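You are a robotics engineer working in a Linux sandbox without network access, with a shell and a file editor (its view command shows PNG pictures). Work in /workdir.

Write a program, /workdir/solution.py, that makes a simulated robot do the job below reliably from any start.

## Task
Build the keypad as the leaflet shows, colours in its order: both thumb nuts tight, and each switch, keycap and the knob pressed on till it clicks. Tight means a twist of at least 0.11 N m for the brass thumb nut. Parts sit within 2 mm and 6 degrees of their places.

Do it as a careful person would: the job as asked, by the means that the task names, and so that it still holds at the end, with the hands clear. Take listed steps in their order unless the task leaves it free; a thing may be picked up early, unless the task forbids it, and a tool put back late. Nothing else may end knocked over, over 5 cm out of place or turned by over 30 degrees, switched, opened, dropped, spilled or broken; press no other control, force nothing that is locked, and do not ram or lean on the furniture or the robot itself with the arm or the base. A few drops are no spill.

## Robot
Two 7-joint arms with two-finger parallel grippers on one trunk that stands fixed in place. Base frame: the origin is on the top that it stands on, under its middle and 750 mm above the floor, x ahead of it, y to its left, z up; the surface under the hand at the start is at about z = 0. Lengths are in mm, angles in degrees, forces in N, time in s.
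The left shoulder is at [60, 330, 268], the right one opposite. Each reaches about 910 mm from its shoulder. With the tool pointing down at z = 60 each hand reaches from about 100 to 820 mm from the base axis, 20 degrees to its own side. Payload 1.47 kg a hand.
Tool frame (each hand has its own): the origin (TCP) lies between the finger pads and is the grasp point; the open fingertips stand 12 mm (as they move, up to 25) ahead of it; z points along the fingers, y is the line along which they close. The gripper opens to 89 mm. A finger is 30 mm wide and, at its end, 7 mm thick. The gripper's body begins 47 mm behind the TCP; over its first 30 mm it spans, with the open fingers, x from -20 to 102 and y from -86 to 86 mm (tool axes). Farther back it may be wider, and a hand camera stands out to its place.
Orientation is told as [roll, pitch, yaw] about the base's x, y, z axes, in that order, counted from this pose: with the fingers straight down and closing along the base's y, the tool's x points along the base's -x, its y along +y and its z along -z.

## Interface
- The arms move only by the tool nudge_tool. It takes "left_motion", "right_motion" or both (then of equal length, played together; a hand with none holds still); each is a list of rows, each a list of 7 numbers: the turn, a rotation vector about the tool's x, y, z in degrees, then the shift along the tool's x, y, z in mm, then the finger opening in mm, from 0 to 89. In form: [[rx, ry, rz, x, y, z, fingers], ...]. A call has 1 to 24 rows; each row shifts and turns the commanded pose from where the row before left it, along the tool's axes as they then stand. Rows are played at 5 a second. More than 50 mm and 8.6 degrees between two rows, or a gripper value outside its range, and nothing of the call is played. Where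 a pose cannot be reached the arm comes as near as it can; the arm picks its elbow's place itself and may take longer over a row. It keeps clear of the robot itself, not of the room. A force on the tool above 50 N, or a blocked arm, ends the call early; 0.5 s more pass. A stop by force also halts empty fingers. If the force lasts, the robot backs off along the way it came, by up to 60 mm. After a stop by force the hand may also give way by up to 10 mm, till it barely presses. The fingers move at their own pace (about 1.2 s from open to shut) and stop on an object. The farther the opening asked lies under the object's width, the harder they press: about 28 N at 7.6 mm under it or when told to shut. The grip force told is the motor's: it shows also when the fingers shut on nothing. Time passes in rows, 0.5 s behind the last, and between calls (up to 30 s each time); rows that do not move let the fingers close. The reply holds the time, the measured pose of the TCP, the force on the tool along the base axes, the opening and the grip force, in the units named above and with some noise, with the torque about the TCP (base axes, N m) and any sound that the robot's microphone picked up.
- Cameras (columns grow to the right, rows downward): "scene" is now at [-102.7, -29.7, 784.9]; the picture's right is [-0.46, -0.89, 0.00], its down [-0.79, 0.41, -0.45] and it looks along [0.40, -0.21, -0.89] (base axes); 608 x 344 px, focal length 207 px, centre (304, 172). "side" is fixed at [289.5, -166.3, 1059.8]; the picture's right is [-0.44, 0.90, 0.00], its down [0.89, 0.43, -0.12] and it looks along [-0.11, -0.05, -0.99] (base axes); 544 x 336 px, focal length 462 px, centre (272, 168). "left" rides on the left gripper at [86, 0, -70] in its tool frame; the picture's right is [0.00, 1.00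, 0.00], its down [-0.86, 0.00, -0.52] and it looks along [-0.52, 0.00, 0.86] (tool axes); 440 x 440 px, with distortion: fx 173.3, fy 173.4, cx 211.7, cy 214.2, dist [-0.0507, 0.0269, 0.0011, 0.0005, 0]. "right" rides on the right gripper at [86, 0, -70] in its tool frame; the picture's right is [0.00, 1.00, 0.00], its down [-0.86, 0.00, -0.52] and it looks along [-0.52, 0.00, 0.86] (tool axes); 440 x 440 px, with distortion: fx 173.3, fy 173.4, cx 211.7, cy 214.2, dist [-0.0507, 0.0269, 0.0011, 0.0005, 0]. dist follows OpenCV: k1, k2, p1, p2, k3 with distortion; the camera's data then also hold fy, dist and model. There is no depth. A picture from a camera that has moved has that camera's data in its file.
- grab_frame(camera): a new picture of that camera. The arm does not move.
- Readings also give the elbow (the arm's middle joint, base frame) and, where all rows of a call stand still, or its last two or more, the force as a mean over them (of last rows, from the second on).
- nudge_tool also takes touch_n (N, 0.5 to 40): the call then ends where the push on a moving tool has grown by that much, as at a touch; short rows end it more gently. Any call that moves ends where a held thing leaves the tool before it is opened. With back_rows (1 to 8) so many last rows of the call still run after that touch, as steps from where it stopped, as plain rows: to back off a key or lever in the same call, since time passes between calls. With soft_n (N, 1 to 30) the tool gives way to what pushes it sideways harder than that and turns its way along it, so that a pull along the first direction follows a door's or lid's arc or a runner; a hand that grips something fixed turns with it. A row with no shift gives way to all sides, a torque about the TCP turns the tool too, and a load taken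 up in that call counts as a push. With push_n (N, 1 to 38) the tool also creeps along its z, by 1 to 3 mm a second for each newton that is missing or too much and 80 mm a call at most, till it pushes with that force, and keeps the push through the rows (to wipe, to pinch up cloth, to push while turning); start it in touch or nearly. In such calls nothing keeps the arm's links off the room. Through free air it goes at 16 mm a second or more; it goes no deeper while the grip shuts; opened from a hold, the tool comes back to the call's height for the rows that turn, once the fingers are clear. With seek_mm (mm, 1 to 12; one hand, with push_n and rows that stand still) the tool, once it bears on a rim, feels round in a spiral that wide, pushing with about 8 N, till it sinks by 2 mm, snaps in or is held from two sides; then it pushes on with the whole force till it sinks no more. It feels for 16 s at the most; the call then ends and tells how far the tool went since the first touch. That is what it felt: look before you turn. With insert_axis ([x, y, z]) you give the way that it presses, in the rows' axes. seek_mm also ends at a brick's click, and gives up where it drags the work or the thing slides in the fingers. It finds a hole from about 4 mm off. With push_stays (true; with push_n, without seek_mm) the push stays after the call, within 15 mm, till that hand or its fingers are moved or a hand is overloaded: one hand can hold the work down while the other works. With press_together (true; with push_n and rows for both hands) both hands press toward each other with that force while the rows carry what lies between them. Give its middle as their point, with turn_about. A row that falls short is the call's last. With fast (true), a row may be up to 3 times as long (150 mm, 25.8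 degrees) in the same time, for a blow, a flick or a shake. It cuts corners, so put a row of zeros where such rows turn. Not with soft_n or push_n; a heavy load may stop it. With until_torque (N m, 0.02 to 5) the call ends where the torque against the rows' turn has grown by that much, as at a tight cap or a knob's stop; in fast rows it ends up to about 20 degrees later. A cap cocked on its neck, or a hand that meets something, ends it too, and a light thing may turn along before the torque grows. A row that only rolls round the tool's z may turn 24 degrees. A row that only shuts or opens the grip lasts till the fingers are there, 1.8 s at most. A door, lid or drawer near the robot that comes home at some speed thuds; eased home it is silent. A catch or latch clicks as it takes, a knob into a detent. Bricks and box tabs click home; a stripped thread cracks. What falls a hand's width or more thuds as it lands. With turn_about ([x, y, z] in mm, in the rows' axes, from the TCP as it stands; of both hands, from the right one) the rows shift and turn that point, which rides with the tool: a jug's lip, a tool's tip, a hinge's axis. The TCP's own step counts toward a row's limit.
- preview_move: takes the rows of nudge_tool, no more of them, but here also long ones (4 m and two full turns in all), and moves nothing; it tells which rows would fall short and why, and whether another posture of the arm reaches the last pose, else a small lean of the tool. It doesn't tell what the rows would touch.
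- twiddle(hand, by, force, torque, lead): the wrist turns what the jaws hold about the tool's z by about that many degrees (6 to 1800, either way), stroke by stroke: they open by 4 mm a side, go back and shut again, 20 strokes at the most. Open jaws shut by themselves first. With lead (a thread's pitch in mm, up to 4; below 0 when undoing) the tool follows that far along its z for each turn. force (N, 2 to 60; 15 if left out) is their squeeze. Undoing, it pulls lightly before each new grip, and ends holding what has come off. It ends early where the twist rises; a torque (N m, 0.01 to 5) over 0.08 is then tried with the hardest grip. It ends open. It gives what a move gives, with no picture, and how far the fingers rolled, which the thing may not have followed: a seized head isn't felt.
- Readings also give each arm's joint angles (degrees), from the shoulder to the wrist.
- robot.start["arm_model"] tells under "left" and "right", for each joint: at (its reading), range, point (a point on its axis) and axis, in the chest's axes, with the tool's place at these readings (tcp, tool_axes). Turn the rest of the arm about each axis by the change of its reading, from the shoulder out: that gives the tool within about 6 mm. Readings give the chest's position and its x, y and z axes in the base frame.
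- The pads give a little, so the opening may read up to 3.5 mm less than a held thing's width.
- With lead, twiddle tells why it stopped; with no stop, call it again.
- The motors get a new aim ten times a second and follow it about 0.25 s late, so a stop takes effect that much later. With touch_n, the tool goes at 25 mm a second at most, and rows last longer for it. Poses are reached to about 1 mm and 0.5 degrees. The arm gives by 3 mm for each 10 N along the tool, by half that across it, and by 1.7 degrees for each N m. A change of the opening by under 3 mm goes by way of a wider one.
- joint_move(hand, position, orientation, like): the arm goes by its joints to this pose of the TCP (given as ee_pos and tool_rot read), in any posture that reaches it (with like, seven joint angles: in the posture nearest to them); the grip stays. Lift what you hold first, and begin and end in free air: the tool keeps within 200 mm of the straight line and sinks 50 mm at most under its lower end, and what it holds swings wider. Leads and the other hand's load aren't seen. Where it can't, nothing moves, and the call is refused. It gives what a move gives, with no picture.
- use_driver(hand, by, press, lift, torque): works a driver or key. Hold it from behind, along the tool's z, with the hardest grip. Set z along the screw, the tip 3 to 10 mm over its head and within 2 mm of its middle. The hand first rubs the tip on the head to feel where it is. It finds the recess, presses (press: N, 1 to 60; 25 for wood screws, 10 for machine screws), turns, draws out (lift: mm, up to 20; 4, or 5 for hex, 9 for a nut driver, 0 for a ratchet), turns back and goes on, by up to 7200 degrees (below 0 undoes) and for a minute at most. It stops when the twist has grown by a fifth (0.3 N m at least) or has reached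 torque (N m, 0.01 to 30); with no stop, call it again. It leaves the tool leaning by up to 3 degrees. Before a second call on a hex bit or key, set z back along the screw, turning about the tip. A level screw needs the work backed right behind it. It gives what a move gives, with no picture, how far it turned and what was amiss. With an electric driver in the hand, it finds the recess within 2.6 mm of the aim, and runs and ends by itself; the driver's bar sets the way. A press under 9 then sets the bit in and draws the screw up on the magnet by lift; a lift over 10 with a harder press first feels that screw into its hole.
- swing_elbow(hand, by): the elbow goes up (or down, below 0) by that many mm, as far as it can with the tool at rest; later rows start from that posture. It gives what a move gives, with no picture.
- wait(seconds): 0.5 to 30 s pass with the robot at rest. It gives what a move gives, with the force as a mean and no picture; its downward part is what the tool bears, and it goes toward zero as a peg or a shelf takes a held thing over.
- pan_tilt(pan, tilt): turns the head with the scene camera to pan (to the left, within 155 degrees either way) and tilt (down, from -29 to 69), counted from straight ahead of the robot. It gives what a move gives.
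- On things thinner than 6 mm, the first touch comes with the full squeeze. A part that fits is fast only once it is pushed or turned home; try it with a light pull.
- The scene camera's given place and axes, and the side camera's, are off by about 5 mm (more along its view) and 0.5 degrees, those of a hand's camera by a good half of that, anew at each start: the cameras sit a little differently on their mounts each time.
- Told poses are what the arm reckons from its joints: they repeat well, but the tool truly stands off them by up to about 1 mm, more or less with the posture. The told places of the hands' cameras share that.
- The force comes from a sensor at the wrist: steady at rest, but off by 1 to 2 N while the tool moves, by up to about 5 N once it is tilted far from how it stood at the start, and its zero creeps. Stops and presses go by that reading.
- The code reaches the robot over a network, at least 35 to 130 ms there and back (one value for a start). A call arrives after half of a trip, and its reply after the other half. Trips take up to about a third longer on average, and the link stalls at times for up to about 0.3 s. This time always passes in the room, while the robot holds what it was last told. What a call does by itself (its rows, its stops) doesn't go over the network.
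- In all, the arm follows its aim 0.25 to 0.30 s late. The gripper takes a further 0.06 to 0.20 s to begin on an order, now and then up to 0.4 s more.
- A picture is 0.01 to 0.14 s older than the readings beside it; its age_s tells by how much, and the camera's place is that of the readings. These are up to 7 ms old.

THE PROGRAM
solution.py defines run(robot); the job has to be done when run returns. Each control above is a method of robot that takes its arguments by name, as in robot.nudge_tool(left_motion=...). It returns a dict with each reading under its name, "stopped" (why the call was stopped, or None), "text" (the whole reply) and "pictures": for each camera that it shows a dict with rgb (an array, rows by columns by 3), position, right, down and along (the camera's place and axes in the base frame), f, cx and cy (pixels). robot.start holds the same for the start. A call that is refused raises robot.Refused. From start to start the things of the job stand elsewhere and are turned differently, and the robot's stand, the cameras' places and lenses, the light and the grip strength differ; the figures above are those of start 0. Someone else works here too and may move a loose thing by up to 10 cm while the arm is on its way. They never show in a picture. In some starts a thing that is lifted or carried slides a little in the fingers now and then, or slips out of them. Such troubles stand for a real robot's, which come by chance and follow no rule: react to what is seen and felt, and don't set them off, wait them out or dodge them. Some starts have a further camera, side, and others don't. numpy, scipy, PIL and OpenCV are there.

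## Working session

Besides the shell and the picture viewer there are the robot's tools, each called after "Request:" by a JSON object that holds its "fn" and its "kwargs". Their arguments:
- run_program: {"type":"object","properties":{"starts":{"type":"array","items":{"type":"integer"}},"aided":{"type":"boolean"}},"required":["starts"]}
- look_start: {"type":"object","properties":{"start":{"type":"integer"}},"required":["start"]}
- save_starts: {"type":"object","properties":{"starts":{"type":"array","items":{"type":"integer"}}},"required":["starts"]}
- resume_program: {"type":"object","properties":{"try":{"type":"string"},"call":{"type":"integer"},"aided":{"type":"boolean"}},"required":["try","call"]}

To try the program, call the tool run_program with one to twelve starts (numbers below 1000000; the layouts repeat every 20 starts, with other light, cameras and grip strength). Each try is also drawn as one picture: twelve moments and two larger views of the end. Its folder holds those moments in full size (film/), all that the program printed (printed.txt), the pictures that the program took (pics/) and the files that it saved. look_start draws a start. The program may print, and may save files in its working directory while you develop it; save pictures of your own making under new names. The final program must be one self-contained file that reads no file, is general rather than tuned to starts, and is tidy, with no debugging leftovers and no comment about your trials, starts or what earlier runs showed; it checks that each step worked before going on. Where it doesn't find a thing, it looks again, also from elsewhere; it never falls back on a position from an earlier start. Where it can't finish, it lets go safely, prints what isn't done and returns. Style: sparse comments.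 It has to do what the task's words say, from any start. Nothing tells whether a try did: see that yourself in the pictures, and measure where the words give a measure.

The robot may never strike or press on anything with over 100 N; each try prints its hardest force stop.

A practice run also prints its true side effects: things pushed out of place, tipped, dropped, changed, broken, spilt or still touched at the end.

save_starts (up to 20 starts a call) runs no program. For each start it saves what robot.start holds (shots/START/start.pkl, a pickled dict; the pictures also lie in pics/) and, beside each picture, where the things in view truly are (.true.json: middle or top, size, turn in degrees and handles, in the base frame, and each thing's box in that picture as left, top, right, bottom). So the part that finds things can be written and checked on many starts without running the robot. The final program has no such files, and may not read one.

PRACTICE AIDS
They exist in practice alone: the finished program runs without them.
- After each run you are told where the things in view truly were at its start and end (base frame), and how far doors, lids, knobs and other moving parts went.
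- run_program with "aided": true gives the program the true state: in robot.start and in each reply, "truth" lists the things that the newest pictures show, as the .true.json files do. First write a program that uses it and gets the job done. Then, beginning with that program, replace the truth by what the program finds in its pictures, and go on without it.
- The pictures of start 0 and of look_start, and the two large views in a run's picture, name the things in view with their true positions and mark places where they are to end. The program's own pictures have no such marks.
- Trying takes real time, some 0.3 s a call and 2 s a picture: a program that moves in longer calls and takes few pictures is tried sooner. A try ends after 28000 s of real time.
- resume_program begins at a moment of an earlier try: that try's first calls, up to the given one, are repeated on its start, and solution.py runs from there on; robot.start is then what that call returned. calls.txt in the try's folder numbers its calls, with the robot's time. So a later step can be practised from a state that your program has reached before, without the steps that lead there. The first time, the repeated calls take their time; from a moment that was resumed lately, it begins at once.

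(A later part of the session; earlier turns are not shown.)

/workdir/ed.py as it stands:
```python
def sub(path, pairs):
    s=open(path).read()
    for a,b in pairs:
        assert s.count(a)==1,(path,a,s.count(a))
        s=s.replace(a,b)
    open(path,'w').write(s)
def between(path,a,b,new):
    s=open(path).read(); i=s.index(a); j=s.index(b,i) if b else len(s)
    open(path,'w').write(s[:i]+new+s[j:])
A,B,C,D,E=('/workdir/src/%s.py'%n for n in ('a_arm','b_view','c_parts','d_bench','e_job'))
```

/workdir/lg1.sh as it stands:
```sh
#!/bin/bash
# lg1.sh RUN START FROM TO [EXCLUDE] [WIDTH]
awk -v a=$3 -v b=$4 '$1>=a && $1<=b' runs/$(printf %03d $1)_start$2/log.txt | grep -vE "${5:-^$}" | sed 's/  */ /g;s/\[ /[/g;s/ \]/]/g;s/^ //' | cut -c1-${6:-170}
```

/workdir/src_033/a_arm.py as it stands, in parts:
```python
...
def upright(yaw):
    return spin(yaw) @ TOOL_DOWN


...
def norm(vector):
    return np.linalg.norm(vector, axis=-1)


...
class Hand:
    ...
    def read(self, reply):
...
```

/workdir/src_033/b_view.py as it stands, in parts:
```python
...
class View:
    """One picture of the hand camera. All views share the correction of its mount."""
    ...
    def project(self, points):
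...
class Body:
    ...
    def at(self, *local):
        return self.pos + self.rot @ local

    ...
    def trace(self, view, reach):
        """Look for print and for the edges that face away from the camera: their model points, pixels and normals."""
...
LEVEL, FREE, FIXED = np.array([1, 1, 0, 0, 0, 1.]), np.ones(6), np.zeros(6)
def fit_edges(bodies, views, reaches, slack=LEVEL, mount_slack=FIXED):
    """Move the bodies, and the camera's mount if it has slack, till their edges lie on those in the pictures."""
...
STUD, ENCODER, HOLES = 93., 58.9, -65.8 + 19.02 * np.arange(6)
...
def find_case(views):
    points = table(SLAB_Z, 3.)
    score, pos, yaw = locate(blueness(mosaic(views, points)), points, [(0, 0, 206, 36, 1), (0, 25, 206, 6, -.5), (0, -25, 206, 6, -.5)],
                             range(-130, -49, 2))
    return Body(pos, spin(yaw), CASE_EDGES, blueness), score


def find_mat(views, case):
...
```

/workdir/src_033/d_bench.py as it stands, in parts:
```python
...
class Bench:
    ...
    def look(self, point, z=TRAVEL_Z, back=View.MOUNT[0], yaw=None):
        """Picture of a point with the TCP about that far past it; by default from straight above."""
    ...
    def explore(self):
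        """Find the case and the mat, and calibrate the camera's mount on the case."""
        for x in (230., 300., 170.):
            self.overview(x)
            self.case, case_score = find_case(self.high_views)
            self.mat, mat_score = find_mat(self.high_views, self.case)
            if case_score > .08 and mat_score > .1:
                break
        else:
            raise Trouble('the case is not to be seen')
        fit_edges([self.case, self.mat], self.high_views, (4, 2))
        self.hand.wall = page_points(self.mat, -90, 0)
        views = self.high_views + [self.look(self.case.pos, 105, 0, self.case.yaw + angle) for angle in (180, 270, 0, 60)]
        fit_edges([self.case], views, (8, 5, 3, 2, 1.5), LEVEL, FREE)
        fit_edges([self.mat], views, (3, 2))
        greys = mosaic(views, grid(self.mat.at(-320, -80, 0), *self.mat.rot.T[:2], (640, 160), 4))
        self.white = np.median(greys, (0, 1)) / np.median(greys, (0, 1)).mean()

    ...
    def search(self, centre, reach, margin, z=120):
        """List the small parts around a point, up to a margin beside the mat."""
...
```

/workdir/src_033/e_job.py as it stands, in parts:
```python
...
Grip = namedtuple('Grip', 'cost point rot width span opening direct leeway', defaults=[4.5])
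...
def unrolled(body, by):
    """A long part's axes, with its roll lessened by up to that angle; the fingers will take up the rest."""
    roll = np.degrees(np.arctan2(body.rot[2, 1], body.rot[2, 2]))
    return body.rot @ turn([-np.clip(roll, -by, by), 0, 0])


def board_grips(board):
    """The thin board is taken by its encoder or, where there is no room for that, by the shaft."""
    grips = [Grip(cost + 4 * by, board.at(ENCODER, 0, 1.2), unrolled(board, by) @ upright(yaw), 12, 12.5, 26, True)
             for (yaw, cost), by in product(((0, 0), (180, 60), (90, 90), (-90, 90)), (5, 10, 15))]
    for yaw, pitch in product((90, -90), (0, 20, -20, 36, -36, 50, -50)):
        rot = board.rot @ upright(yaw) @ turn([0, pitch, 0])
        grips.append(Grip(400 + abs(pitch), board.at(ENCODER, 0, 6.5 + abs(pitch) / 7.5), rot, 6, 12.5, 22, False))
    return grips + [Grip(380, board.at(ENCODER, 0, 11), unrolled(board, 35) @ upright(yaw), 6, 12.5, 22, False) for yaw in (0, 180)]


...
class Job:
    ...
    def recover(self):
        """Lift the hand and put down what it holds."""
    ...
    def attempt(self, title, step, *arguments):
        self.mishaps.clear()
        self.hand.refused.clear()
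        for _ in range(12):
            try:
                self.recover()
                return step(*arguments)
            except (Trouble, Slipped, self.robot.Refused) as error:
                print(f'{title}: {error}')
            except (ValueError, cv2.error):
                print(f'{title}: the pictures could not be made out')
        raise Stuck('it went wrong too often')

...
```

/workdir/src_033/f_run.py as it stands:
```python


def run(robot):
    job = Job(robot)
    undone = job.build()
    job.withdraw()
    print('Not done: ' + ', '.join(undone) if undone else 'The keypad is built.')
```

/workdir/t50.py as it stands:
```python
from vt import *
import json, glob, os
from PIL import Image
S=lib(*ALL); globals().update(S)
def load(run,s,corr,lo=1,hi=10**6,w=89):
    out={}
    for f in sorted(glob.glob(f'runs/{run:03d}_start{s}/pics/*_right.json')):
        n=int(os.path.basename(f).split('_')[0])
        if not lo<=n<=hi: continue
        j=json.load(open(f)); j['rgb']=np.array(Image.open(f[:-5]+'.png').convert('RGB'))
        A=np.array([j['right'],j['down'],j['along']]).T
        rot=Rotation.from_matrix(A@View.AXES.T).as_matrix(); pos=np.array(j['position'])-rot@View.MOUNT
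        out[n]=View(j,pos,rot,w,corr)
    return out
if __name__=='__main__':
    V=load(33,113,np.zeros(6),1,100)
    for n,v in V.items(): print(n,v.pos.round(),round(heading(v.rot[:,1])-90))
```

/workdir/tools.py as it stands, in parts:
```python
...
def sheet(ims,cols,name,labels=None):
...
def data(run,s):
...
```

View /workdir/tmp/a.png

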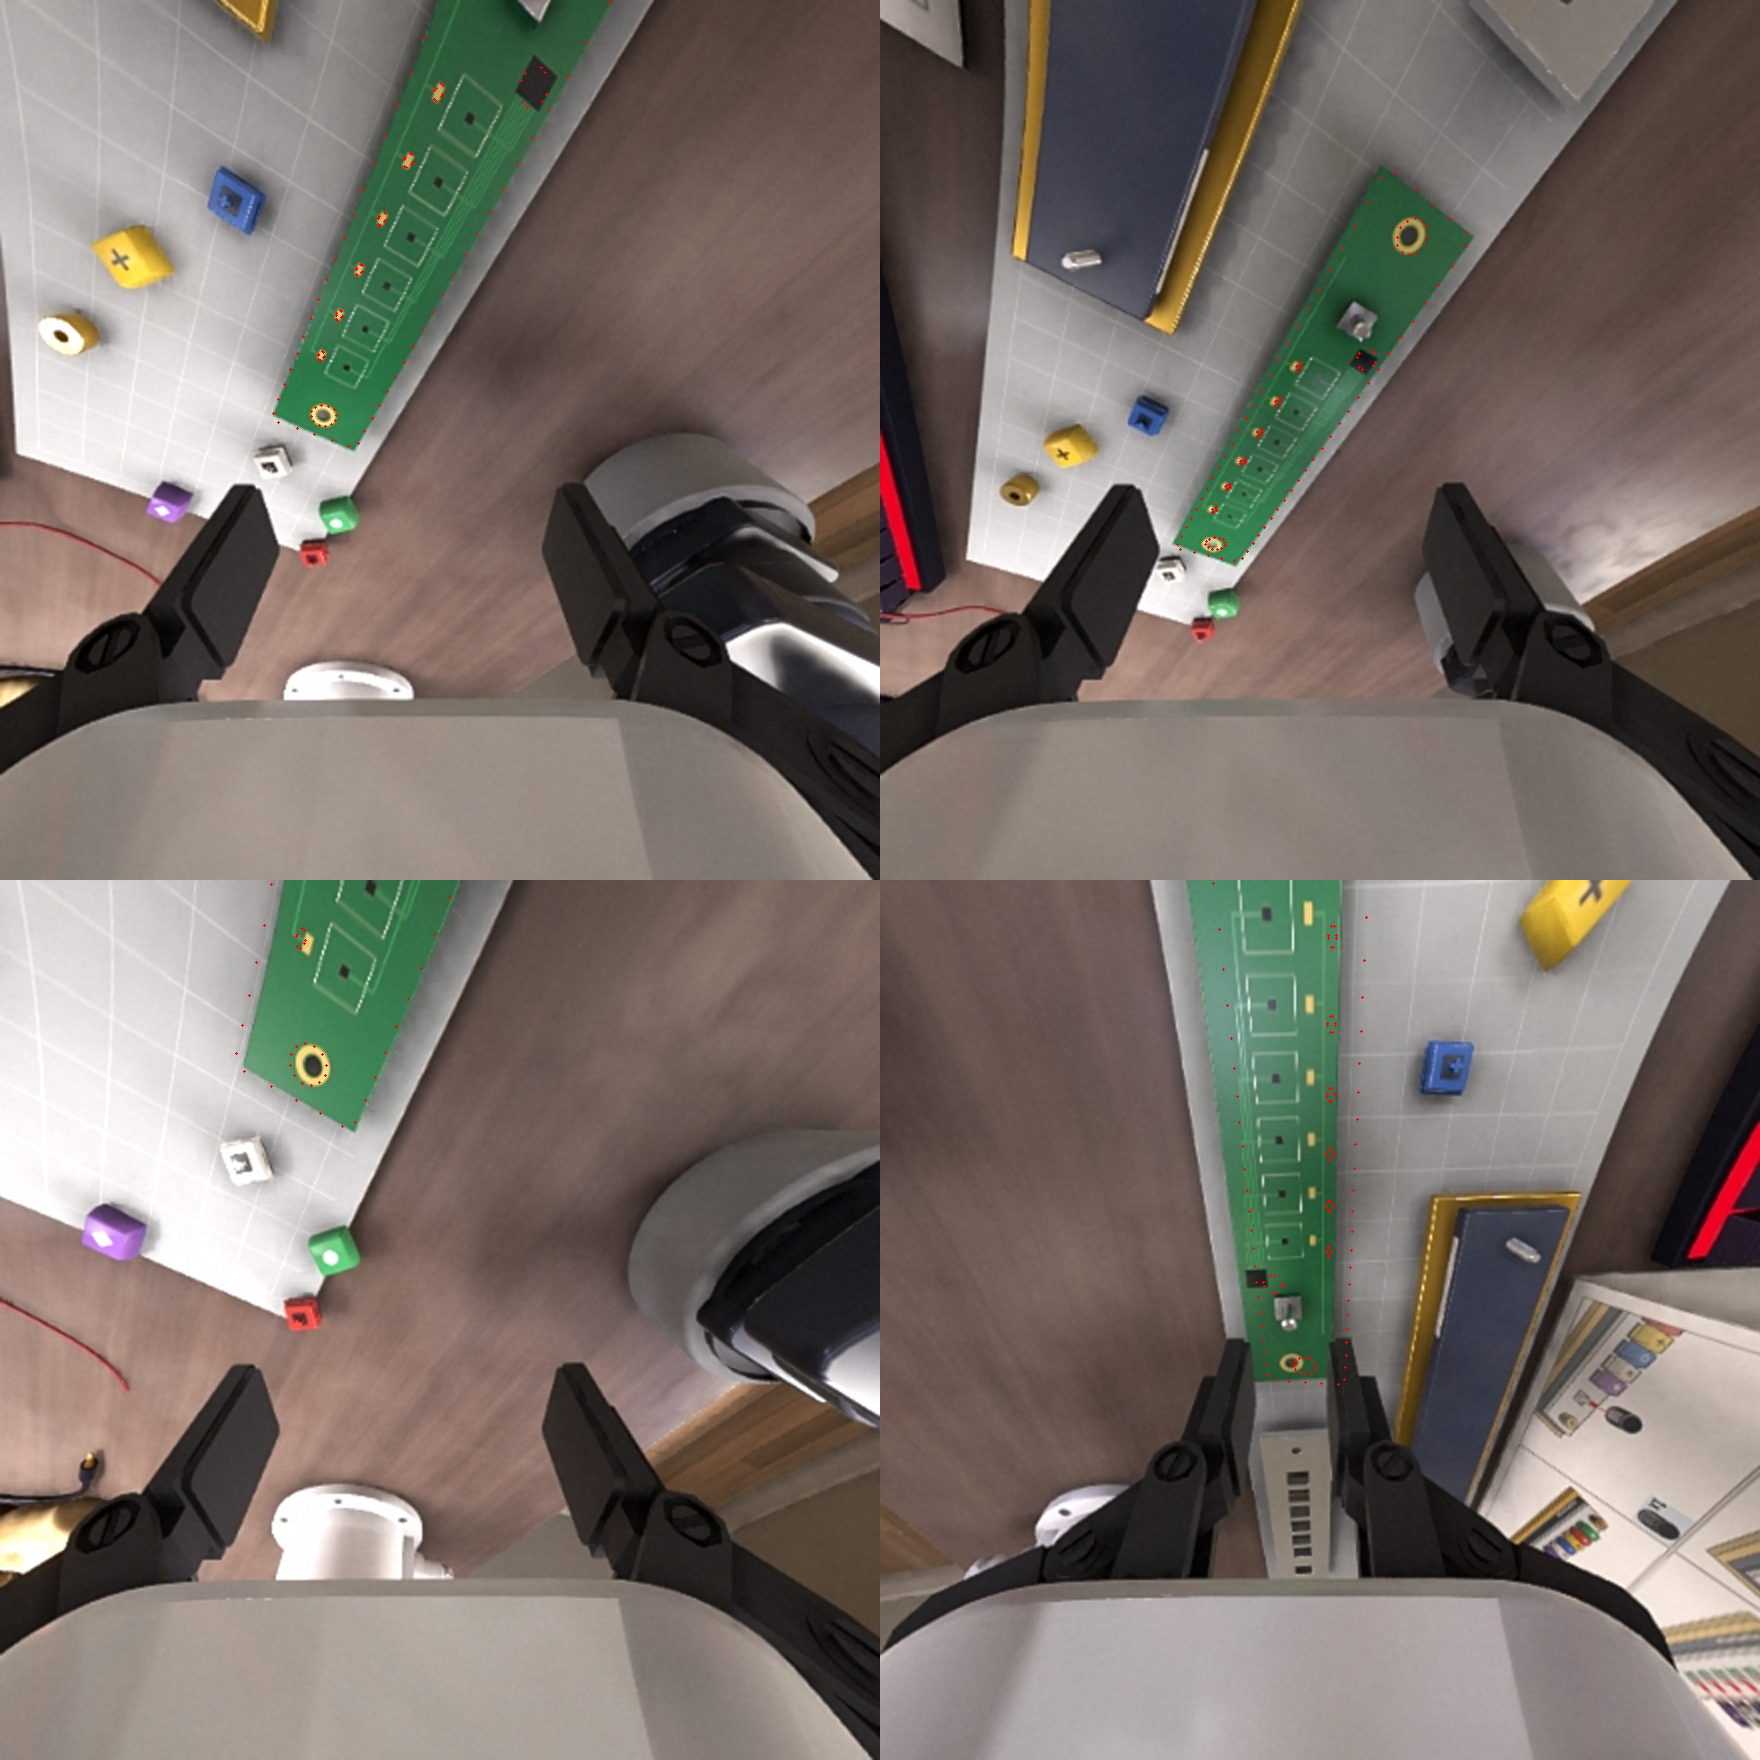

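```bash
cd /workdir && cat > t52.py <<'E'
from t50 import *
corr=np.zeros(6)
V=load(33,113,corr,1,100)
high=[V[n] for n in (7,9,12,14)]
case,cs=find_case(high); mat,ms=find_mat(high,case)
print(case.pos,case.yaw,cs,mat.pos,mat.yaw,ms)
fit_edges([case,mat],high,(4,2)); print(case.pos,case.yaw,case.match,mat.pos,mat.yaw,mat.match)
vs=high+[V[n] for n in (16,19,21,23)]
for r in (8,5,3,2,1.5):
    fit_edges([case],vs,(r,),LEVEL,FREE); print(r,case.pos.round(2),round(case.yaw,2),round(case.match,2),corr.round(2))
ims=[]
for n in (16,19,21,23):
    v=V[n]; im=up(v.rgb,2).copy()
    for p in v.project(case.pos+case.edges[:,:3]@case.rot.T): cv2.circle(im,tuple(np.int32(p*2+1)),1,(255,0,0),-1)
    pts,pix,nn,sh=case.trace(v,1.5); print(n,len(pts),sh)
    for p in pix: cv2.circle(im,tuple(np.int32(p*2+1)),1,(0,255,0),-1)
    ims.append(im[:700])
sheet(ims,2,'a')
for r in (5,3,2,1.5,8,5,3,2,1.5):
    fit_edges([case],vs,(r,),LEVEL,FREE); print(r,case.pos.round(2),round(case.yaw,2),round(case.match,2),corr.round(2))
E
python t52.py; grep -h explore runs/032_*/log.txt | cut -c1-150
```

```text
[ 295.  -191.    22.8] -90.0 0.2665499 [ 254. -184.    6.] -91.0 0.21753615
[ 296.64 -188.58   22.8 ] -89.86156026721632 0.8305084745762712 [ 254.69 -183.25    6.  ] -90.40669016549786 0.3819444444444444
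8 [ 295.51 -187.96   22.8 ] -90.97 0.46 [ 0.9   2.65  2.77 -0.64 -1.13  1.19]
5 [ 295.2  -187.78   22.8 ] -91.09 0.56 [ 0.84  3.36  3.07 -0.67 -1.25  1.27]
3 [ 295.19 -187.81   22.8 ] -91.11 0.56 [ 0.75  3.35  3.13 -0.65 -1.25  1.31]
2 [ 294.57 -187.31   22.8 ] -91.05 0.73 [ 0.44  3.03  4.32 -0.73 -0.85  1.07]
1.5 [ 294.55 -187.19   22.8 ] -91.02 0.72 [ 0.3   3.12  4.46 -0.72 -0.86  1.02]
16 62 62
19 25 36
21 27 62
23 31 31
5 [ 295.19 -187.61   22.8 ] -91.09 0.57 [ 0.73  3.42  3.23 -0.67 -1.25  1.24]
3 [ 295.22 -187.68   22.8 ] -91.1 0.56 [ 0.66  3.35  3.25 -0.65 -1.26  1.29]
2 [ 294.58 -187.43   22.8 ] -91.09 0.71 [ 0.43  3.09  4.17 -0.7  -0.87  1.09]
1.5 [ 294.55 -187.2    22.8 ] -91.01 0.72 [ 0.3   3.12  4.47 -0.72 -0.85  1.02]
8 [ 290.02 -183.81   22.8 ] -89.93 0.58 [-5.    5.29  1.41 -0.09 -0.11  0.38]
5 [ 290.1  -184.33   22.8 ] -90.12 0.72 [-4.45  5.5   1.28 -0.11 -0.18  0.44]
3 [ 290.09 -184.09   22.8 ] -90.07 0.75 [-4.69  5.54  1.55 -0.1  -0.2   0.4 ]
2 [ 290.18 -184.08   22.8 ] -90.16 0.92 [-4.95  5.01  2.69 -0.07 -0.02  0.38]
1.5 [ 290.17 -184.09   22.8 ] -90.05 0.92 [-4.61  4.62  2.86 -0.19  0.1   0.3 ]
  27 #20 explore 1.4 [ 293.11 -284.91   22.8 ] -90.08 0.92 [ 251.16 -284.69    6.  ] [ 1.86  0.01 -3.65 -0.07  0.13  0.01] 8
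  25 #20 explore 1.44 [ 293.25 -185.03   22.8 ] -90.17 0.91 [ 251.13 -185.67    6.  ] [-0.47  0.38  0.68  0.03  0.19  0.21] 8
  28 #20 explore 1.45 [ 293.56 -284.7    22.8 ] -90.01 0.95 [ 251.53 -284.78    6.  ] [ 1.01  1.18 -0.12 -0.17 -0.04  0.01] 8
  25 #20 explore 1.52 [ 292.79 -385.17   22.8 ] -90.13 0.91 [ 250.63 -384.82    6.  ] [ 1.59 -3.06  0.31 -0.26  0.09 -0.04] 8
  27 #20 explore 1.44 [ 292.8 -285.1   22.8] -90.22 0.85 [ 250.6  -284.98    6.  ] [ 2.16  0.54 -1.8  -0.18  0.11  0.01] 8
  29 #20 explore 1.41 [ 293.32 -285.05   22.8 ] -90.15 0.88 [ 251.18 -285.11    6.  ] [-1.84  0.55  2.14 -0.17 -0.02 -0.03] 8
  25 #20 explore 1.43 [ 292.63 -285.     22.8 ] -90.12 0.94 [ 250.61 -285.05    6.  ] [-3.64 -1.18 -1.35 -0.36 -0.11  0.2 ] 8
  23 #20 explore 1.41 [ 292.91 -185.08   22.8 ] -90.17 0.89 [ 250.8  -185.08    6.  ] [ 0.99  0.46 -0.2   0.04 -0.2  -0.14] 8
  30 #20 explore 1.49 [ 292.64 -184.89   22.8 ] -90.07 0.92 [ 250.52 -184.67    6.  ] [ 1.21  0.26  4.36 -0.52  0.14 -0.14] 8
  26 #20 explore 1.43 [ 293.39 -384.93   22.8 ] -90.12 0.94 [ 251.24 -385.11    6.  ] [ 1.87 -3.14 -2.2  -0.24 -0.12 -0.01] 8
  26 #20 explore 1.45 [ 293.09 -334.75   22.8 ] -90.18 0.84 [ 250.99 -335.57    6.  ] [ 0.81  1.29 -1.58 -0.05 -0.15 -0.1 ] 8
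  28 #20 explore 1.66 [ 293.15 -285.07   22.8 ] -90.09 0.85 [ 250.93 -284.98    6.  ] [ 3.21  1.61 -4.09 -0.06  0.04  0.13] 8
```

View /workdir/tmp/a.png

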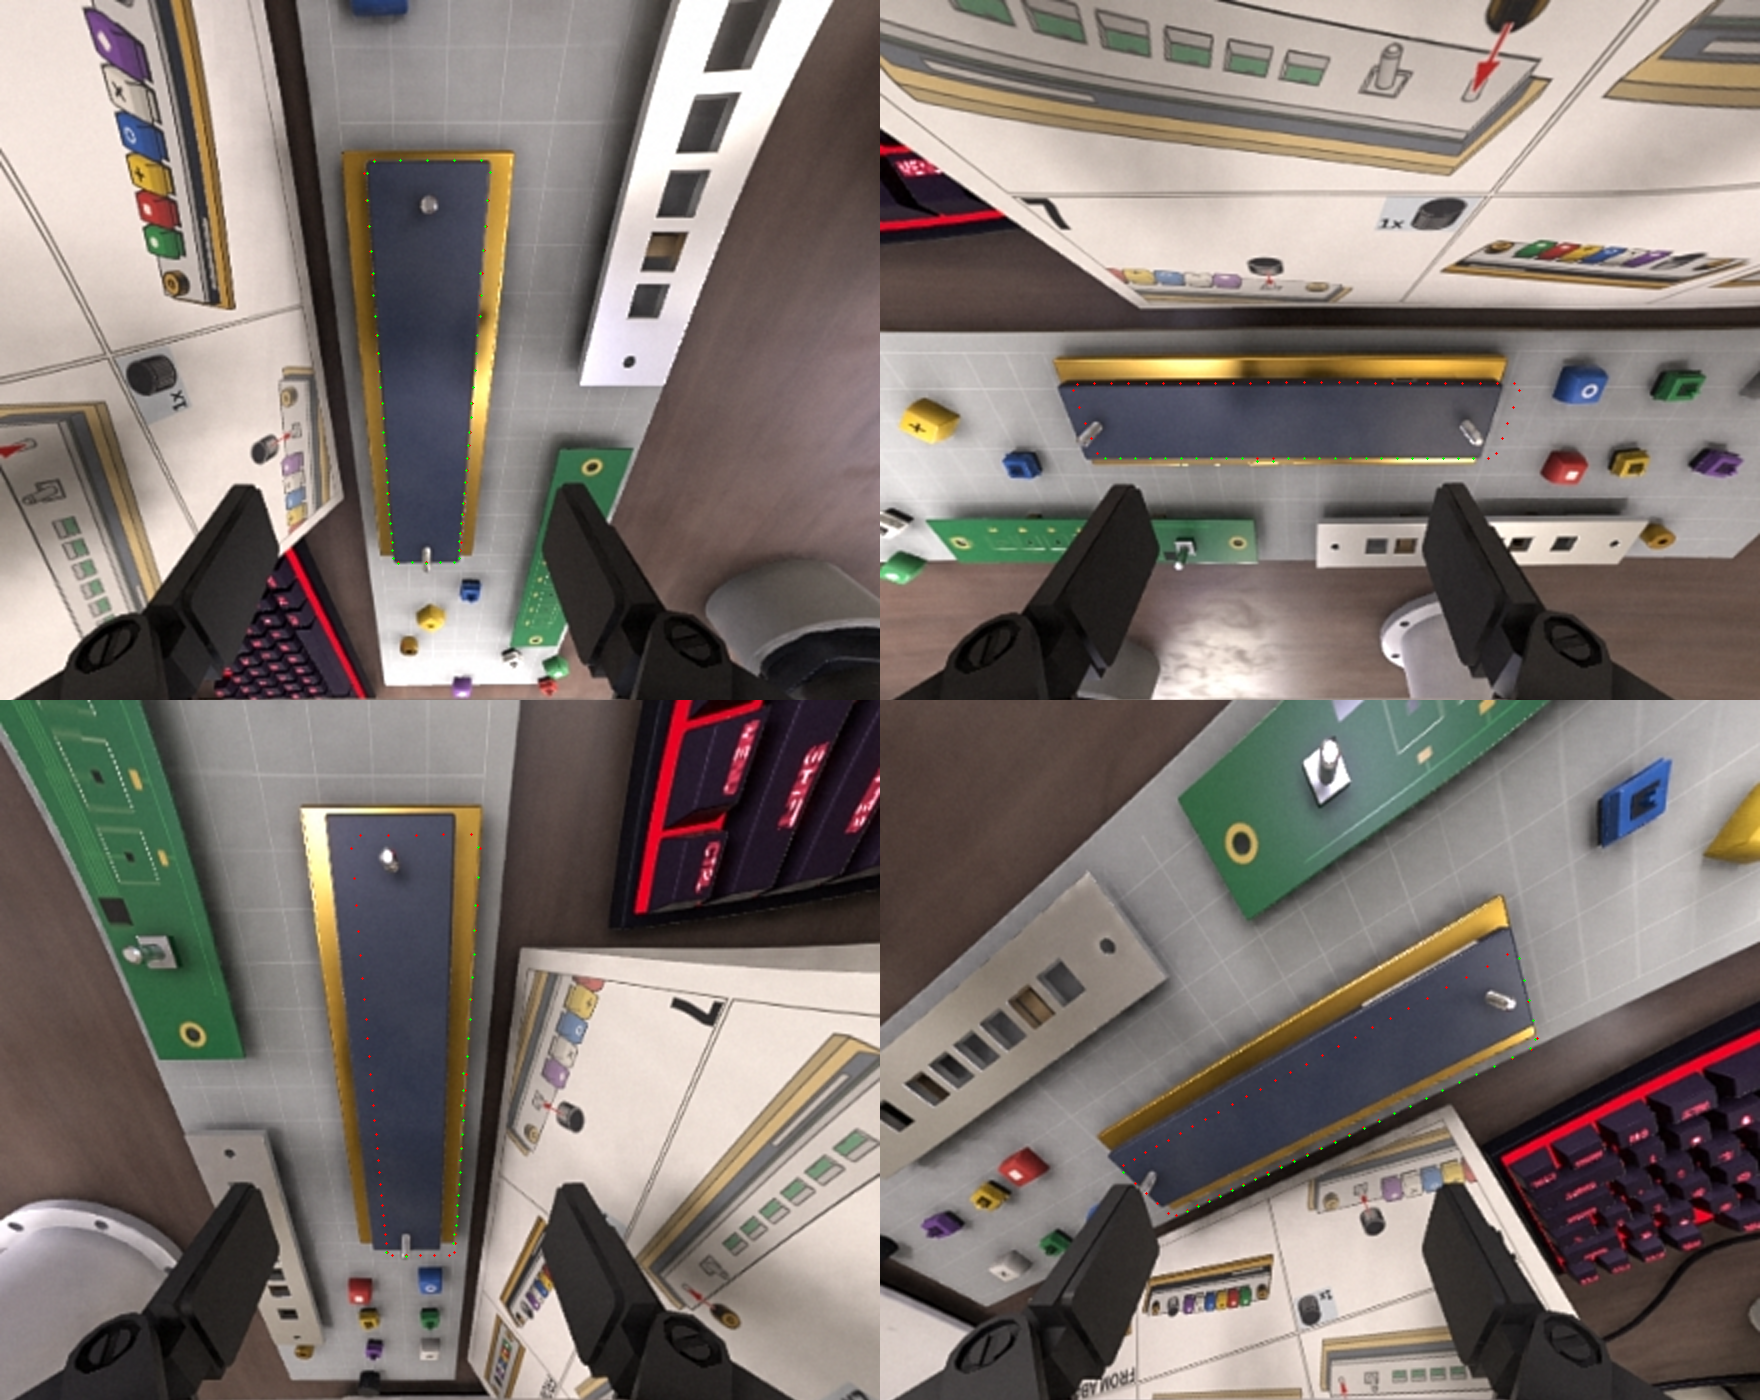

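```bash
cd /workdir && grep -h explore runs/028_start73/log.txt | cut -c1-150; cat > t53.py <<'E'
from t50 import *
import sys
L=data(32,60)
for l in L[:2]: print(np.array(l['cam']['position'])-(l['pos']+l['rot']@View.MOUNT))
rng=np.random.default_rng(0)
def prepare(run,s,off):
    corr=np.zeros(6); V=list(load(run,s,corr,1,40).values())
    k=next(i for i,v in enumerate(V) if v.pos[2]<150)
    high,close=V[:k],V[k:k+4]
    corr[:]=off
    case,cs=find_case(high); mat,ms=find_mat(high,case)
    fit_edges([case,mat],high,(4,2))
    return corr,case,high+close
for run,s in [(33,113),(33,101),(33,115),(33,117),(32,69),(32,97),(32,66)]:
    corr,case,vs=prepare(run,s,np.zeros(6)); p0=case.pos,case.rot
    for first in ((8,),(12,8),(18,12,8),(26,18,12,8)):
        corr[:]=0; case.pos,case.rot=p0; t=time.process_time()
        fit_edges([case],vs,first+(5,3,2,1.5),LEVEL,FREE)
        print(run,s,first[0],case.pos[:2].round(1),round(case.yaw,2),round(case.match,2),corr.round(1),round(time.process_time()-t,1))
E
python t53.py
```

```text
  34 #24 explore 1.77 [ 292.99 -184.68   22.8 ] -89.93 0.93 [ 250.92 -185.03    6.  ] [ 2.17 -1.06  3.06 -0.15  0.07  0.1 ] 10
[2.1 1.  0.8]
[2.2  1.01 0.65]
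33 113 8 [ 294.6 -187.2] -91.02 0.72 [ 0.3  3.1  4.5 -0.7 -0.9  1. ] 0.2
33 113 12 [ 290.2 -184.1] -90.05 0.93 [-4.6  4.6  2.9 -0.2  0.1  0.3] 0.2
33 113 18 [ 290.2 -184.1] -90.05 0.93 [-4.6  4.6  2.9 -0.2  0.1  0.3] 0.3
33 113 26 [ 290.2 -184.1] -90.05 0.92 [-4.6  4.6  2.9 -0.2  0.1  0.3] 0.3
33 101 8 [ 293.3 -283. ] -90.25 0.88 [-1.3  0.4  1.   0.1 -0.5  0. ] 0.2
33 101 12 [ 293.3 -283. ] -90.26 0.88 [-1.3  0.4  1.   0.1 -0.5  0. ] 0.2
33 101 18 [ 293.3 -283. ] -90.26 0.88 [-1.3  0.4  1.   0.1 -0.5  0. ] 0.2
33 101 26 [ 293.3 -283. ] -90.26 0.89 [-1.3  0.4  1.   0.1 -0.5  0. ] 0.3
33 115 8 [ 290.9 -186.4] -90.34 0.88 [ 0.1  2.4 -1.8  0.  -0.3 -0.1] 0.2
33 115 12 [ 290.9 -186.4] -90.34 0.88 [ 0.1  2.4 -1.7 -0.  -0.3 -0.1] 0.2
33 115 18 [ 290.9 -186.4] -90.32 0.89 [ 0.1  2.4 -1.7 -0.  -0.3 -0.1] 0.2
33 115 26 [ 290.9 -186.4] -90.34 0.9 [ 0.   2.4 -1.7 -0.  -0.3 -0.1] 0.3
33 117 8 [ 293.1 -332.8] -90.13 0.88 [ 4.  -0.5 -2.9 -0.8  0.2 -0.2] 0.2
33 117 12 [ 293.1 -332.8] -90.13 0.87 [ 4.  -0.5 -3.  -0.8  0.2 -0.2] 0.2
33 117 18 [ 293.1 -332.8] -90.13 0.87 [ 4.  -0.5 -2.9 -0.8  0.2 -0.2] 0.2
33 117 26 [ 293.1 -332.8] -90.13 0.87 [ 4.  -0.5 -3.  -0.8  0.2 -0.2] 0.3
32 69 8 [ 295.5 -285.4] -90.19 0.85 [ 2.1  0.4 -0.8 -0.1  0.2  0. ] 0.2
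32 69 12 [ 295.5 -285.5] -90.19 0.85 [ 2.1  0.4 -0.8 -0.1  0.2  0. ] 0.2
32 69 18 [ 295.5 -285.5] -90.19 0.84 [ 2.1  0.4 -0.8 -0.1  0.2  0. ] 0.2
32 69 26 [ 295.5 -285.4] -90.19 0.85 [ 2.1  0.4 -0.8 -0.1  0.2  0. ] 0.3
32 97 8 [ 292.3 -336.7] -90.12 0.84 [ 0.5  1.3 -0.3  0.1 -0.1 -0.1] 0.2
32 97 12 [ 292.3 -336.9] -90.15 0.85 [ 0.6  1.4 -0.6  0.1 -0.2 -0.1] 0.2
32 97 18 [ 292.3 -336.7] -90.12 0.84 [ 0.5  1.3 -0.4  0.1 -0.1 -0.1] 0.2
32 97 26 [ 292.3 -336.9] -90.15 0.85 [ 0.6  1.4 -0.6  0.1 -0.2 -0.1] 0.3
32 66 8 [ 291.8 -387.2] -90.12 0.91 [ 1.4 -2.4  1.1 -0.1 -0.  -0.1] 0.2
32 66 12 [ 291.8 -387.2] -90.12 0.91 [ 1.4 -2.4  1.1 -0.1 -0.  -0.1] 0.2
32 66 18 [ 291.8 -387.2] -90.12 0.91 [ 1.4 -2.4  1.1 -0.1 -0.  -0.1] 0.2
32 66 26 [ 291.8 -387.2] -90.12 0.91 [ 1.4 -2.4  1.1 -0.1 -0.  -0.1] 0.3
```

```bash
cd /workdir && cat > t54.py <<'E'
from t50 import *
import sys
rng=np.random.default_rng(int(sys.argv[1]))
bad=Counter(); n=0; good=[]
for s in ([60,62,65,66,69,70] if sys.argv[1]=='0' else [71,76,83,88,97,98]):
    L=data(32,s)[:12]; true=L[-1]['corr'].copy(); corr=np.zeros(6)
    V=[View(l['pic'],l['pos'],l['rot'],l['w'],corr) for l in L if 'explore' in l['tag']]
    high=V[:-4]
    for k in range(7):
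        start=true+rng.normal(size=6)*[4,4,4,.4,.4,.4]; corr[:]=start
        case,cs=find_case(high); mat,ms=find_mat(high,case)
        fit_edges([case,mat],high,(4,2)); p0=case.pos,case.rot
        res={}
        for first in ((8,),(12,8),(18,12,8),(26,18,12,8),(36,26,18,12,8)):
            corr[:]=start; case.pos,case.rot=p0
            fit_edges([case],V,first+(5,3,2,1.5),LEVEL,FREE)
            res[first[0]]=(case.match,norm((corr-true)[:3]))
        res['best']=max(res.values()); n+=1
        for a,(m,e) in res.items(): bad[a]+=e>1.5
        good.append(res['best'][0])
        if any(e>1.5 for m,e in res.values()): print(s,(start-true)[:3].round(1),{a:(round(m,2),round(e,1)) for a,(m,e) in res.items()})
print(n,dict(bad),min(good))
E
(timeout 280 python t54.py 0 > tmp/o0.txt & timeout 280 python t54.py 1 > tmp/o1.txt; wait); cat tmp/o0.txt tmp/o1.txt | sed 's/np.float64//g' | cut -c1-200
```

```text
62 [7.2 5.3 1.4] {8: ((0.65), (10.4)), 12: ((0.91), (0.0)), 18: ((0.92), (0.0)), 26: ((0.92), (0.0)), 36: ((0.91), (0.0)), 'best': ((0.92), (0.0))}
70 [-5.  -4.7 -7.1] {8: ((0.44), (23.8)), 12: ((0.46), (23.9)), 18: ((0.87), (0.1)), 26: ((0.88), (0.1)), 36: ((0.88), (0.1)), 'best': ((0.88), (0.1))}
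42 {8: np.int64(2), 12: np.int64(1), 18: np.int64(0), 26: np.int64(0), 36: np.int64(0), 'best': np.int64(0)} 0.84251968503937
71 [-10.8  -7.6  -0.7] {8: ((0.63), (22.5)), 12: ((0.63), (22.8)), 18: ((0.93), (0.0)), 26: ((0.93), (0.0)), 36: ((0.93), (0.0)), 'best': ((0.93), (0.0))}
71 [-2.1 -6.6  0.7] {8: ((0.52), (8.4)), 12: ((0.93), (0.1)), 18: ((0.94), (0.0)), 26: ((0.93), (0.0)), 36: ((0.93), (0.0)), 'best': ((0.94), (0.0))}
76 [ 3.5 -4.3  3.7] {8: ((0.61), (10.1)), 12: ((0.89), (0.0)), 18: ((0.88), (0.0)), 26: ((0.89), (0.0)), 36: ((0.88), (0.0)), 'best': ((0.89), (0.0))}
42 {8: np.int64(3), 12: np.int64(1), 18: np.int64(0), 26: np.int64(0), 36: np.int64(0), 'best': np.int64(0)} 0.8378378378378378
```

```bash
cd /workdir && python - <<'E'
from ed import *
sub(D, [("""        views = self.high_views + [self.look(self.case.pos, 105, 0, self.case.yaw + angle) for angle in (180, 270, 0, 60)]
        fit_edges([self.case], views, (8, 5, 3, 2, 1.5), LEVEL, FREE)
""", """        views = list(self.high_views)
        for angles in ((180, 270, 0, 60), (210, 300, 150, 30)):
            views += [self.look(self.case.pos, 105, 0, self.case.yaw + angle) for angle in angles]
            fit_edges([self.case], views, (26, 18, 12, 8, 5, 3, 2, 1.5), LEVEL, FREE)
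            if self.case.match > .8:
                break
""")])
E
./lg1.sh 32 97 40 135 'glide|REFUSED|fold' 190; echo; ./lg1.sh 32 98 76 160 'glide|REFUSED|fold' 190; echo;  ./lg1.sh 32 71 40 240 'glide|REFUSED|fold' 190
```

```text
43 #30 measure 0.72 [159.35 -81.76 7.23] -89.81 12.93 [0.55 0.92 0.55 0.92] ([157.0, -82.0, 15.0], -90.0, 12)
43 #30 plan 0.07 [58.9 0.1 26.21] open 26 direct True flip True yaw -89.77
60 #38 sight [293.83 -335.12 22.69] -90.17 0.95 True
68 #41 refit True [159.35 -81.71 7.24] -89.83 13.06 0.9 ([157.0, -82.0, 15.0], -90.0, 12)
73 #45 TROUBLE the circuit board: the fingers did not get it
84 #53 measure 0.81 [160.23 -81.54 6.95] -89.34 14.01 [0.52 0.84 0.52 0.83] ([159.0, -82.0, 15.0], -89.0, 12)
84 #53 plan 0.06 [-0.1 58.9 26.21] open 26 direct True flip True yaw 0.66
90 #55 sight [292.71 -335.24 23.73] -89.93 0.93 True
95 #58 refit True [160.26 -81.53 7.2] -89.28 13.2 0.8 ([159.0, -82.0, 15.0], -89.0, 12)
100 #62 took 11.6
104 #65 in hand [-0.44 0.36 0.53] [0. 0.26 0.08] 0.89 [293.41 -334.51 65.8] ([293.0, -335.0, 73.0], -90.0, 0)
109 #67 * nudge_tool {'touch_n': 3} [294.8, -393.5, 52.0] [0.1, -0.2, 0.2] stopped in row 12 : touch
109 #67 release [294.8 -393.5 52.] [0.1 -0.2 0.2] [292.81 -334.25 26.6] 0.21
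120 #75 measure 0.46 [293.21 -334.48 25.65] -89.99 1.55 [0.64] ([293.0, -335.0, 34.0], -90.0, 0)
120 #75 == the plate
134 #81 measure 0.44 [198.56 -459.44 22.27] -90.18 1.56 [0.87] ([199.0, -460.0, 19.0], -90.0, 0)
134 #81 plan 0.16 [-0. -0. 17.29] open 60 direct True flip True yaw -90.18

76 #41 refit False [181.65 -106.44 16.5] 3.07 24.25 0.79 ([182.0, -103.0, 24.0], 3.0, 23)
76 #41 TROUBLE the circuit board: it has moved
99 #56 measure 0.62 [181.53 -105.76 16.91] 2.96 24.79 [0.87 0.5 0.87 0.51] ([182.0, -103.0, 24.0], 3.0, 23)
99 #56 plan 0.06 [58.9 -0.1 26.21] open 26 direct True flip True yaw 3.03
105 #62 sight [293.69 -284.86 22.92] -90.09 0.93 True
110 #64 refit True [181.49 -105.65 16.6] 2.89 24.82 0.79 ([182.0, -103.0, 24.0], 3.0, 23)
115 #68 TROUBLE the circuit board: the fingers did not get it
122 #75 measure 0.71 [181.73 -93.61 14.01] -3.36 16.07 [0.19 0.21 0.86 0.21] ([182.0, -92.0, 22.0], -3.0, 15)
122 #75 plan 0.07 [0.1 58.9 26.21] open 26 direct True flip True yaw 86.64
127 #79 sight [292.81 -284.55 23.89] -90.01 0.93 True
131 #81 refit True [181.67 -93.67 13.9] -3.35 15.79 0.83 ([182.0, -92.0, 22.0], -3.0, 15)
136 #85 took 11.6
139 #87 in hand [0.13 0.49 -0.59] [-0. 0.05 0.05] 0.96 [293.77 -284.59 64.48] ([292.0, -284.0, 72.0], -90.0, 1)
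142 #89 * nudge_tool {'touch_n': 3} [290.4, -343.5, 67.6] [0.5, -0.3, -0.6] stopped in row 6 : touch
144 #91 * nudge_tool {'touch_n': 3} [289.8, -342.1, 68.4] [0.1, 0.1, 0.2] stopped in row 5 : touch
147 #93 * nudge_tool {'touch_n': 3} [290.7, -344.3, 62.8] [0.7, 0.3, -1.1] stopped in row 7 : touch
150 #95 * nudge_tool {'touch_n': 3} [288.6, -343.6, 68.3] [0.0, 0.0, 0.2] stopped in row 5 : touch
154 #97 * nudge_tool {'touch_n': 3} [290.8, -343.4, 52.7] [0.3, 0.0, 0.2] stopped in row 12 : touch
154 #97 release [290.8 -343.4 52.7] [0.3 0. 0.2] [293.67 -284.59 26.38] 0.18

44 #31 measure 0.7 [159.09 -170.05 7.57] -92.25 10.96 [0.52 0.89 0.89 0.5] ([158.0, -170.0, 15.0], -92.0, 11)
44 #31 plan 0.06 [58.9 0.21 26.2] open 26 direct True flip True yaw -92.26
64 #40 sight [293.07 -285.55 22.78] -90.13 0.92 True
69 #43 refit True [159.18 -170.03 7.66] -92.22 10.79 0.88 ([158.0, -170.0, 15.0], -92.0, 11)
74 #47 TROUBLE the circuit board: it slipped in the fingers
74 #47 recover 6.0 [155.7 -229.5 90.4]
75 #48 set down
80 #51 * nudge_tool {'touch_n': 3} [152.8, -228.7, 34.9] [0.4, -0.3, 1.4] stopped in row 5 : touch
80 #51 release [152.8 -228.7 34.9] [0.4 -0.3 1.4] [160.22 -169.67 9.67] 11.11
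104 #70 measure 0.56 [161.86 -169.73 8.11] -90.78 13.46 [0.9 0.49 0.9 0.49] ([160.0, -170.0, 15.0], -91.0, 13)
104 #70 plan 0.06 [58.9 0.1 26.21] open 26 direct True flip True yaw -90.82
112 #77 sight [293.06 -285.84 22.57] -90.09 0.99 True
120 #80 refit True [161.83 -169.77 8.09] -90.74 13.16 0.9 ([160.0, -170.0, 15.0], -91.0, 13)
125 #84 TROUBLE the circuit board: the fingers did not get it
138 #92 measure 0.76 [161.56 -169.36 7.94] -90.92 12.88 [0.92 0.51 0.91 0.51] ([160.0, -169.0, 15.0], -91.0, 13)
138 #92 plan 0.09 [58.9 0.1 26.21] open 26 direct True flip True yaw -90.91
147 #99 sight [293.09 -285.61 22.64] -90.18 0.96 True
153 #101 refit True [161.52 -169.37 7.86] -90.9 12.68 0.89 ([160.0, -169.0, 15.0], -91.0, 13)
159 #105 TROUBLE the circuit board: the fingers did not get it
172 #113 measure 0.78 [161.75 -169.12 7.84] -90.67 13.18 [0.88 0.48 0.89 0.47] ([160.0, -169.0, 15.0], -91.0, 13)
172 #113 plan 0.14 [58.9 2.51 35.48] open 22 direct False flip True yaw -90.67
189 #121 refit True [161.66 -169.19 7.75] -90.69 13.36 0.85 ([160.0, -169.0, 15.0], -91.0, 13)
194 #125 took 6.0
194 #125 TROUBLE the circuit board: it lay badly and is first put in front of the case
194 #125 recover 6.0 [158.5 -227.6 94.5]
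195 #126 set down
198 #128 * nudge_tool {'touch_n': 7} [201.4, -219.1, 60.0] [-0.1, -0.3, 1.2] stopped in row 9 : touch
199 #129 * nudge_tool {'touch_n': 3} [201.4, -219.1, 60.0] [-0.1, -0.3, 0.4] stopped in row 2 : touch
199 #129 release [201.4 -219.1 60.] [-0.1 -0.3 0.4] [204.11 -160.12 23.98] 0.11
218 #145 measure 0.61 [201.57 -160.44 21.08] -89.8 3.3 [0.87 0.44 0.87 0.45] ([202.0, -160.0, 29.0], -90.0, 3)
218 #145 plan 0.08 [58.9 0.03 26.22] open 26 direct True flip True yaw -89.8
224 #151 sight [293.11 -285.39 22.84] -90.13 0.96 True
229 #154 refit True [201.57 -160.42 21.07] -89.83 3.26 0.86 ([202.0, -160.0, 29.0], -90.0, 3)
234 #158 took 11.5
235 #160 in hand [-0.16 0.25 -0.09] [-0. 0.59 -0.07] 0.88 [293.79 -286.25 64.93] ([294.0, -286.0, 73.0], -90.0, 0)
240 #162 * nudge_tool {'touch_n': 3} [292.7, -343.9, 52.8] [-0.3, -0.4, 1.3] stopped in row 12 : touch
240 #162 release [292.7 -343.9 52.8] [-0.3 -0.4 1.3] [293.08 -285.23 25.81] 0.11
```

```bash
cd /workdir && cat > t55.py <<'E'
import glob,re
rows=[]
for f in sorted(glob.glob('runs/0[23][0-9]_*/log.txt')):
    if int(f[5:8])<25: continue
    L=open(f).read().split('\n'); step=None; cur=None
    for i,l in enumerate(L):
        if '== ' in l: step=l.split('== ')[1]
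        if step!='the circuit board': continue
        m=re.search(r'measure \S+ \[(.*?)\] (\S+) (\S+)',l)
        if m: tilt=float(m[3]); pos=[round(float(x)) for x in m[1].split()]
        m=re.search(r'plan \S+ \[(.*?)\] open (\S+) direct (\S+)',l)
        if m:
            h=[float(x) for x in m[1].split()]
            kind='shaft' if m[3]=='False' else 'across' if abs(h[0])>30 else 'along'
            res=next((x for x in L[i+1:] if 'TROUBLE' in x or ' took ' in x),'')
            res=res.split('board: ')[-1][:32] if 'TROUBLE' in res else 'took '+res.split()[-1] if res else ''
            if tilt>4.5 and 'moved' not in res: rows.append((kind,tilt,f[5:-8],pos,res))
for r in sorted(rows): print(*r)
E
python t55.py
```

```text
across 5.03 025_start55 [297, 163, 12] took 11.7
across 6.35 028_start75 [319, 138, 28] took 11.6
across 6.72 032_start70 [166, -1, 8] took 11.7
across 7.22 032_start70 [166, -2, 9] the fingers did not get it
across 9.65 025_start49 [157, -139, 7] it slipped in the fingers
across 9.72 025_start50 [166, -2, 8] took 11.5
across 10.96 032_start71 [159, -170, 8] it slipped in the fingers
across 11.23 025_start51 [160, -170, 7] it slipped in the fingers
across 12.88 032_start71 [162, -169, 8] the fingers did not get it
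across 12.93 032_start97 [159, -82, 7] the fingers did not get it
across 13.46 032_start71 [162, -170, 8] the fingers did not get it
across 13.61 032_start76 [161, 26, 7] took 11.5
across 13.99 028_start77 [159, -82, 6] took 11.5
across 16.73 025_start49 [184, -142, 19] the fingers did not get it
across 24.23 028_start78 [182, -106, 16] the fingers did not get it
across 24.79 032_start98 [182, -106, 17] the fingers did not get it
along 13.26 025_start49 [159, -138, 7] took 11.6
along 14.01 032_start97 [160, -82, 7] took 11.6
along 16.07 032_start98 [182, -94, 14] took 11.6
shaft 13.18 032_start71 [162, -169, 8] took 6.0
```

```bash
cd /workdir && python - <<'E'
from ed import *
sub(E, [("""    grips = [Grip(cost + 4 * by, board.at(ENCODER, 0, 1.2), unrolled(board, by) @ upright(yaw), 12, 12.5, 26, True)
             for (yaw, cost), by in product(((0, 0), (180, 60), (90, 90), (-90, 90)), (5, 10, 15))]
""", """    across = 150 * (abs(board.rot[2, 1]) > .14)  # fingers that close across a leaning board tend to slide off
    grips = [Grip(cost + 4 * by, board.at(ENCODER, 0, 1.2), unrolled(board, by) @ upright(yaw), 12, 12.5, 26, True)
             for (yaw, cost), by in product(((0, across), (180, across + 60), (90, 90), (-90, 90)), (5, 10, 15))]
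"""), ("""        for _ in range(12):
            try:
                self.recover()""", """        for _ in range(16):
            try:
                self.recover()""")])
E
diff -r src src_033; ./build.sh src/a_arm.py src/b_view.py src/c_parts.py src/d_bench.py src/e_job.py src/f_run.py
(timeout 250 python fake.py 9 10 11 2>&1 | tail -4 | cut -c1-200) & (timeout 250 python fake.py 16 17 18 2>&1 | tail -4 | cut -c1-200); wait; ls runs/033_start101/film | tail -5
```

```text
diff -r src/d_bench.py src_033/d_bench.py
70,75c70,71
<         views = list(self.high_views)
<         for angles in ((180, 270, 0, 60), (210, 300, 150, 30)):
<             views += [self.look(self.case.pos, 105, 0, self.case.yaw + angle) for angle in angles]
<             fit_edges([self.case], views, (26, 18, 12, 8, 5, 3, 2, 1.5), LEVEL, FREE)
<             if self.case.match > .8:
<                 break
---
>         views = self.high_views + [self.look(self.case.pos, 105, 0, self.case.yaw + angle) for angle in (180, 270, 0, 60)]
>         fit_edges([self.case], views, (8, 5, 3, 2, 1.5), LEVEL, FREE)
diff -r src/e_job.py src_033/e_job.py
30d29
<     across = 150 * (abs(board.rot[2, 1]) > .14)  # fingers that close across a leaning board tend to slide off
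32c31
<              for (yaw, cost), by in product(((0, across), (180, across + 60), (90, 90), (-90, 90)), (5, 10, 15))]
---
>              for (yaw, cost), by in product(((0, 0), (180, 60), (90, 90), (-90, 90)), (5, 10, 15))]
522c521
<         for _ in range(16):
---
>         for _ in range(12):
9 420 [] ['fold'] []
10 419 [] ['fold'] []
11 433 [] ['fold', 'shift yellow keycap'] []
16 436 [] ['fold', 'shift yellow keycap'] []
17 428 [] ['fold'] []
18 432 [] ['fold', 'shift green keycap'] []
07_455s.png
08_625s.png
09_774s.png
10_910s.png
11_1051s.png
```

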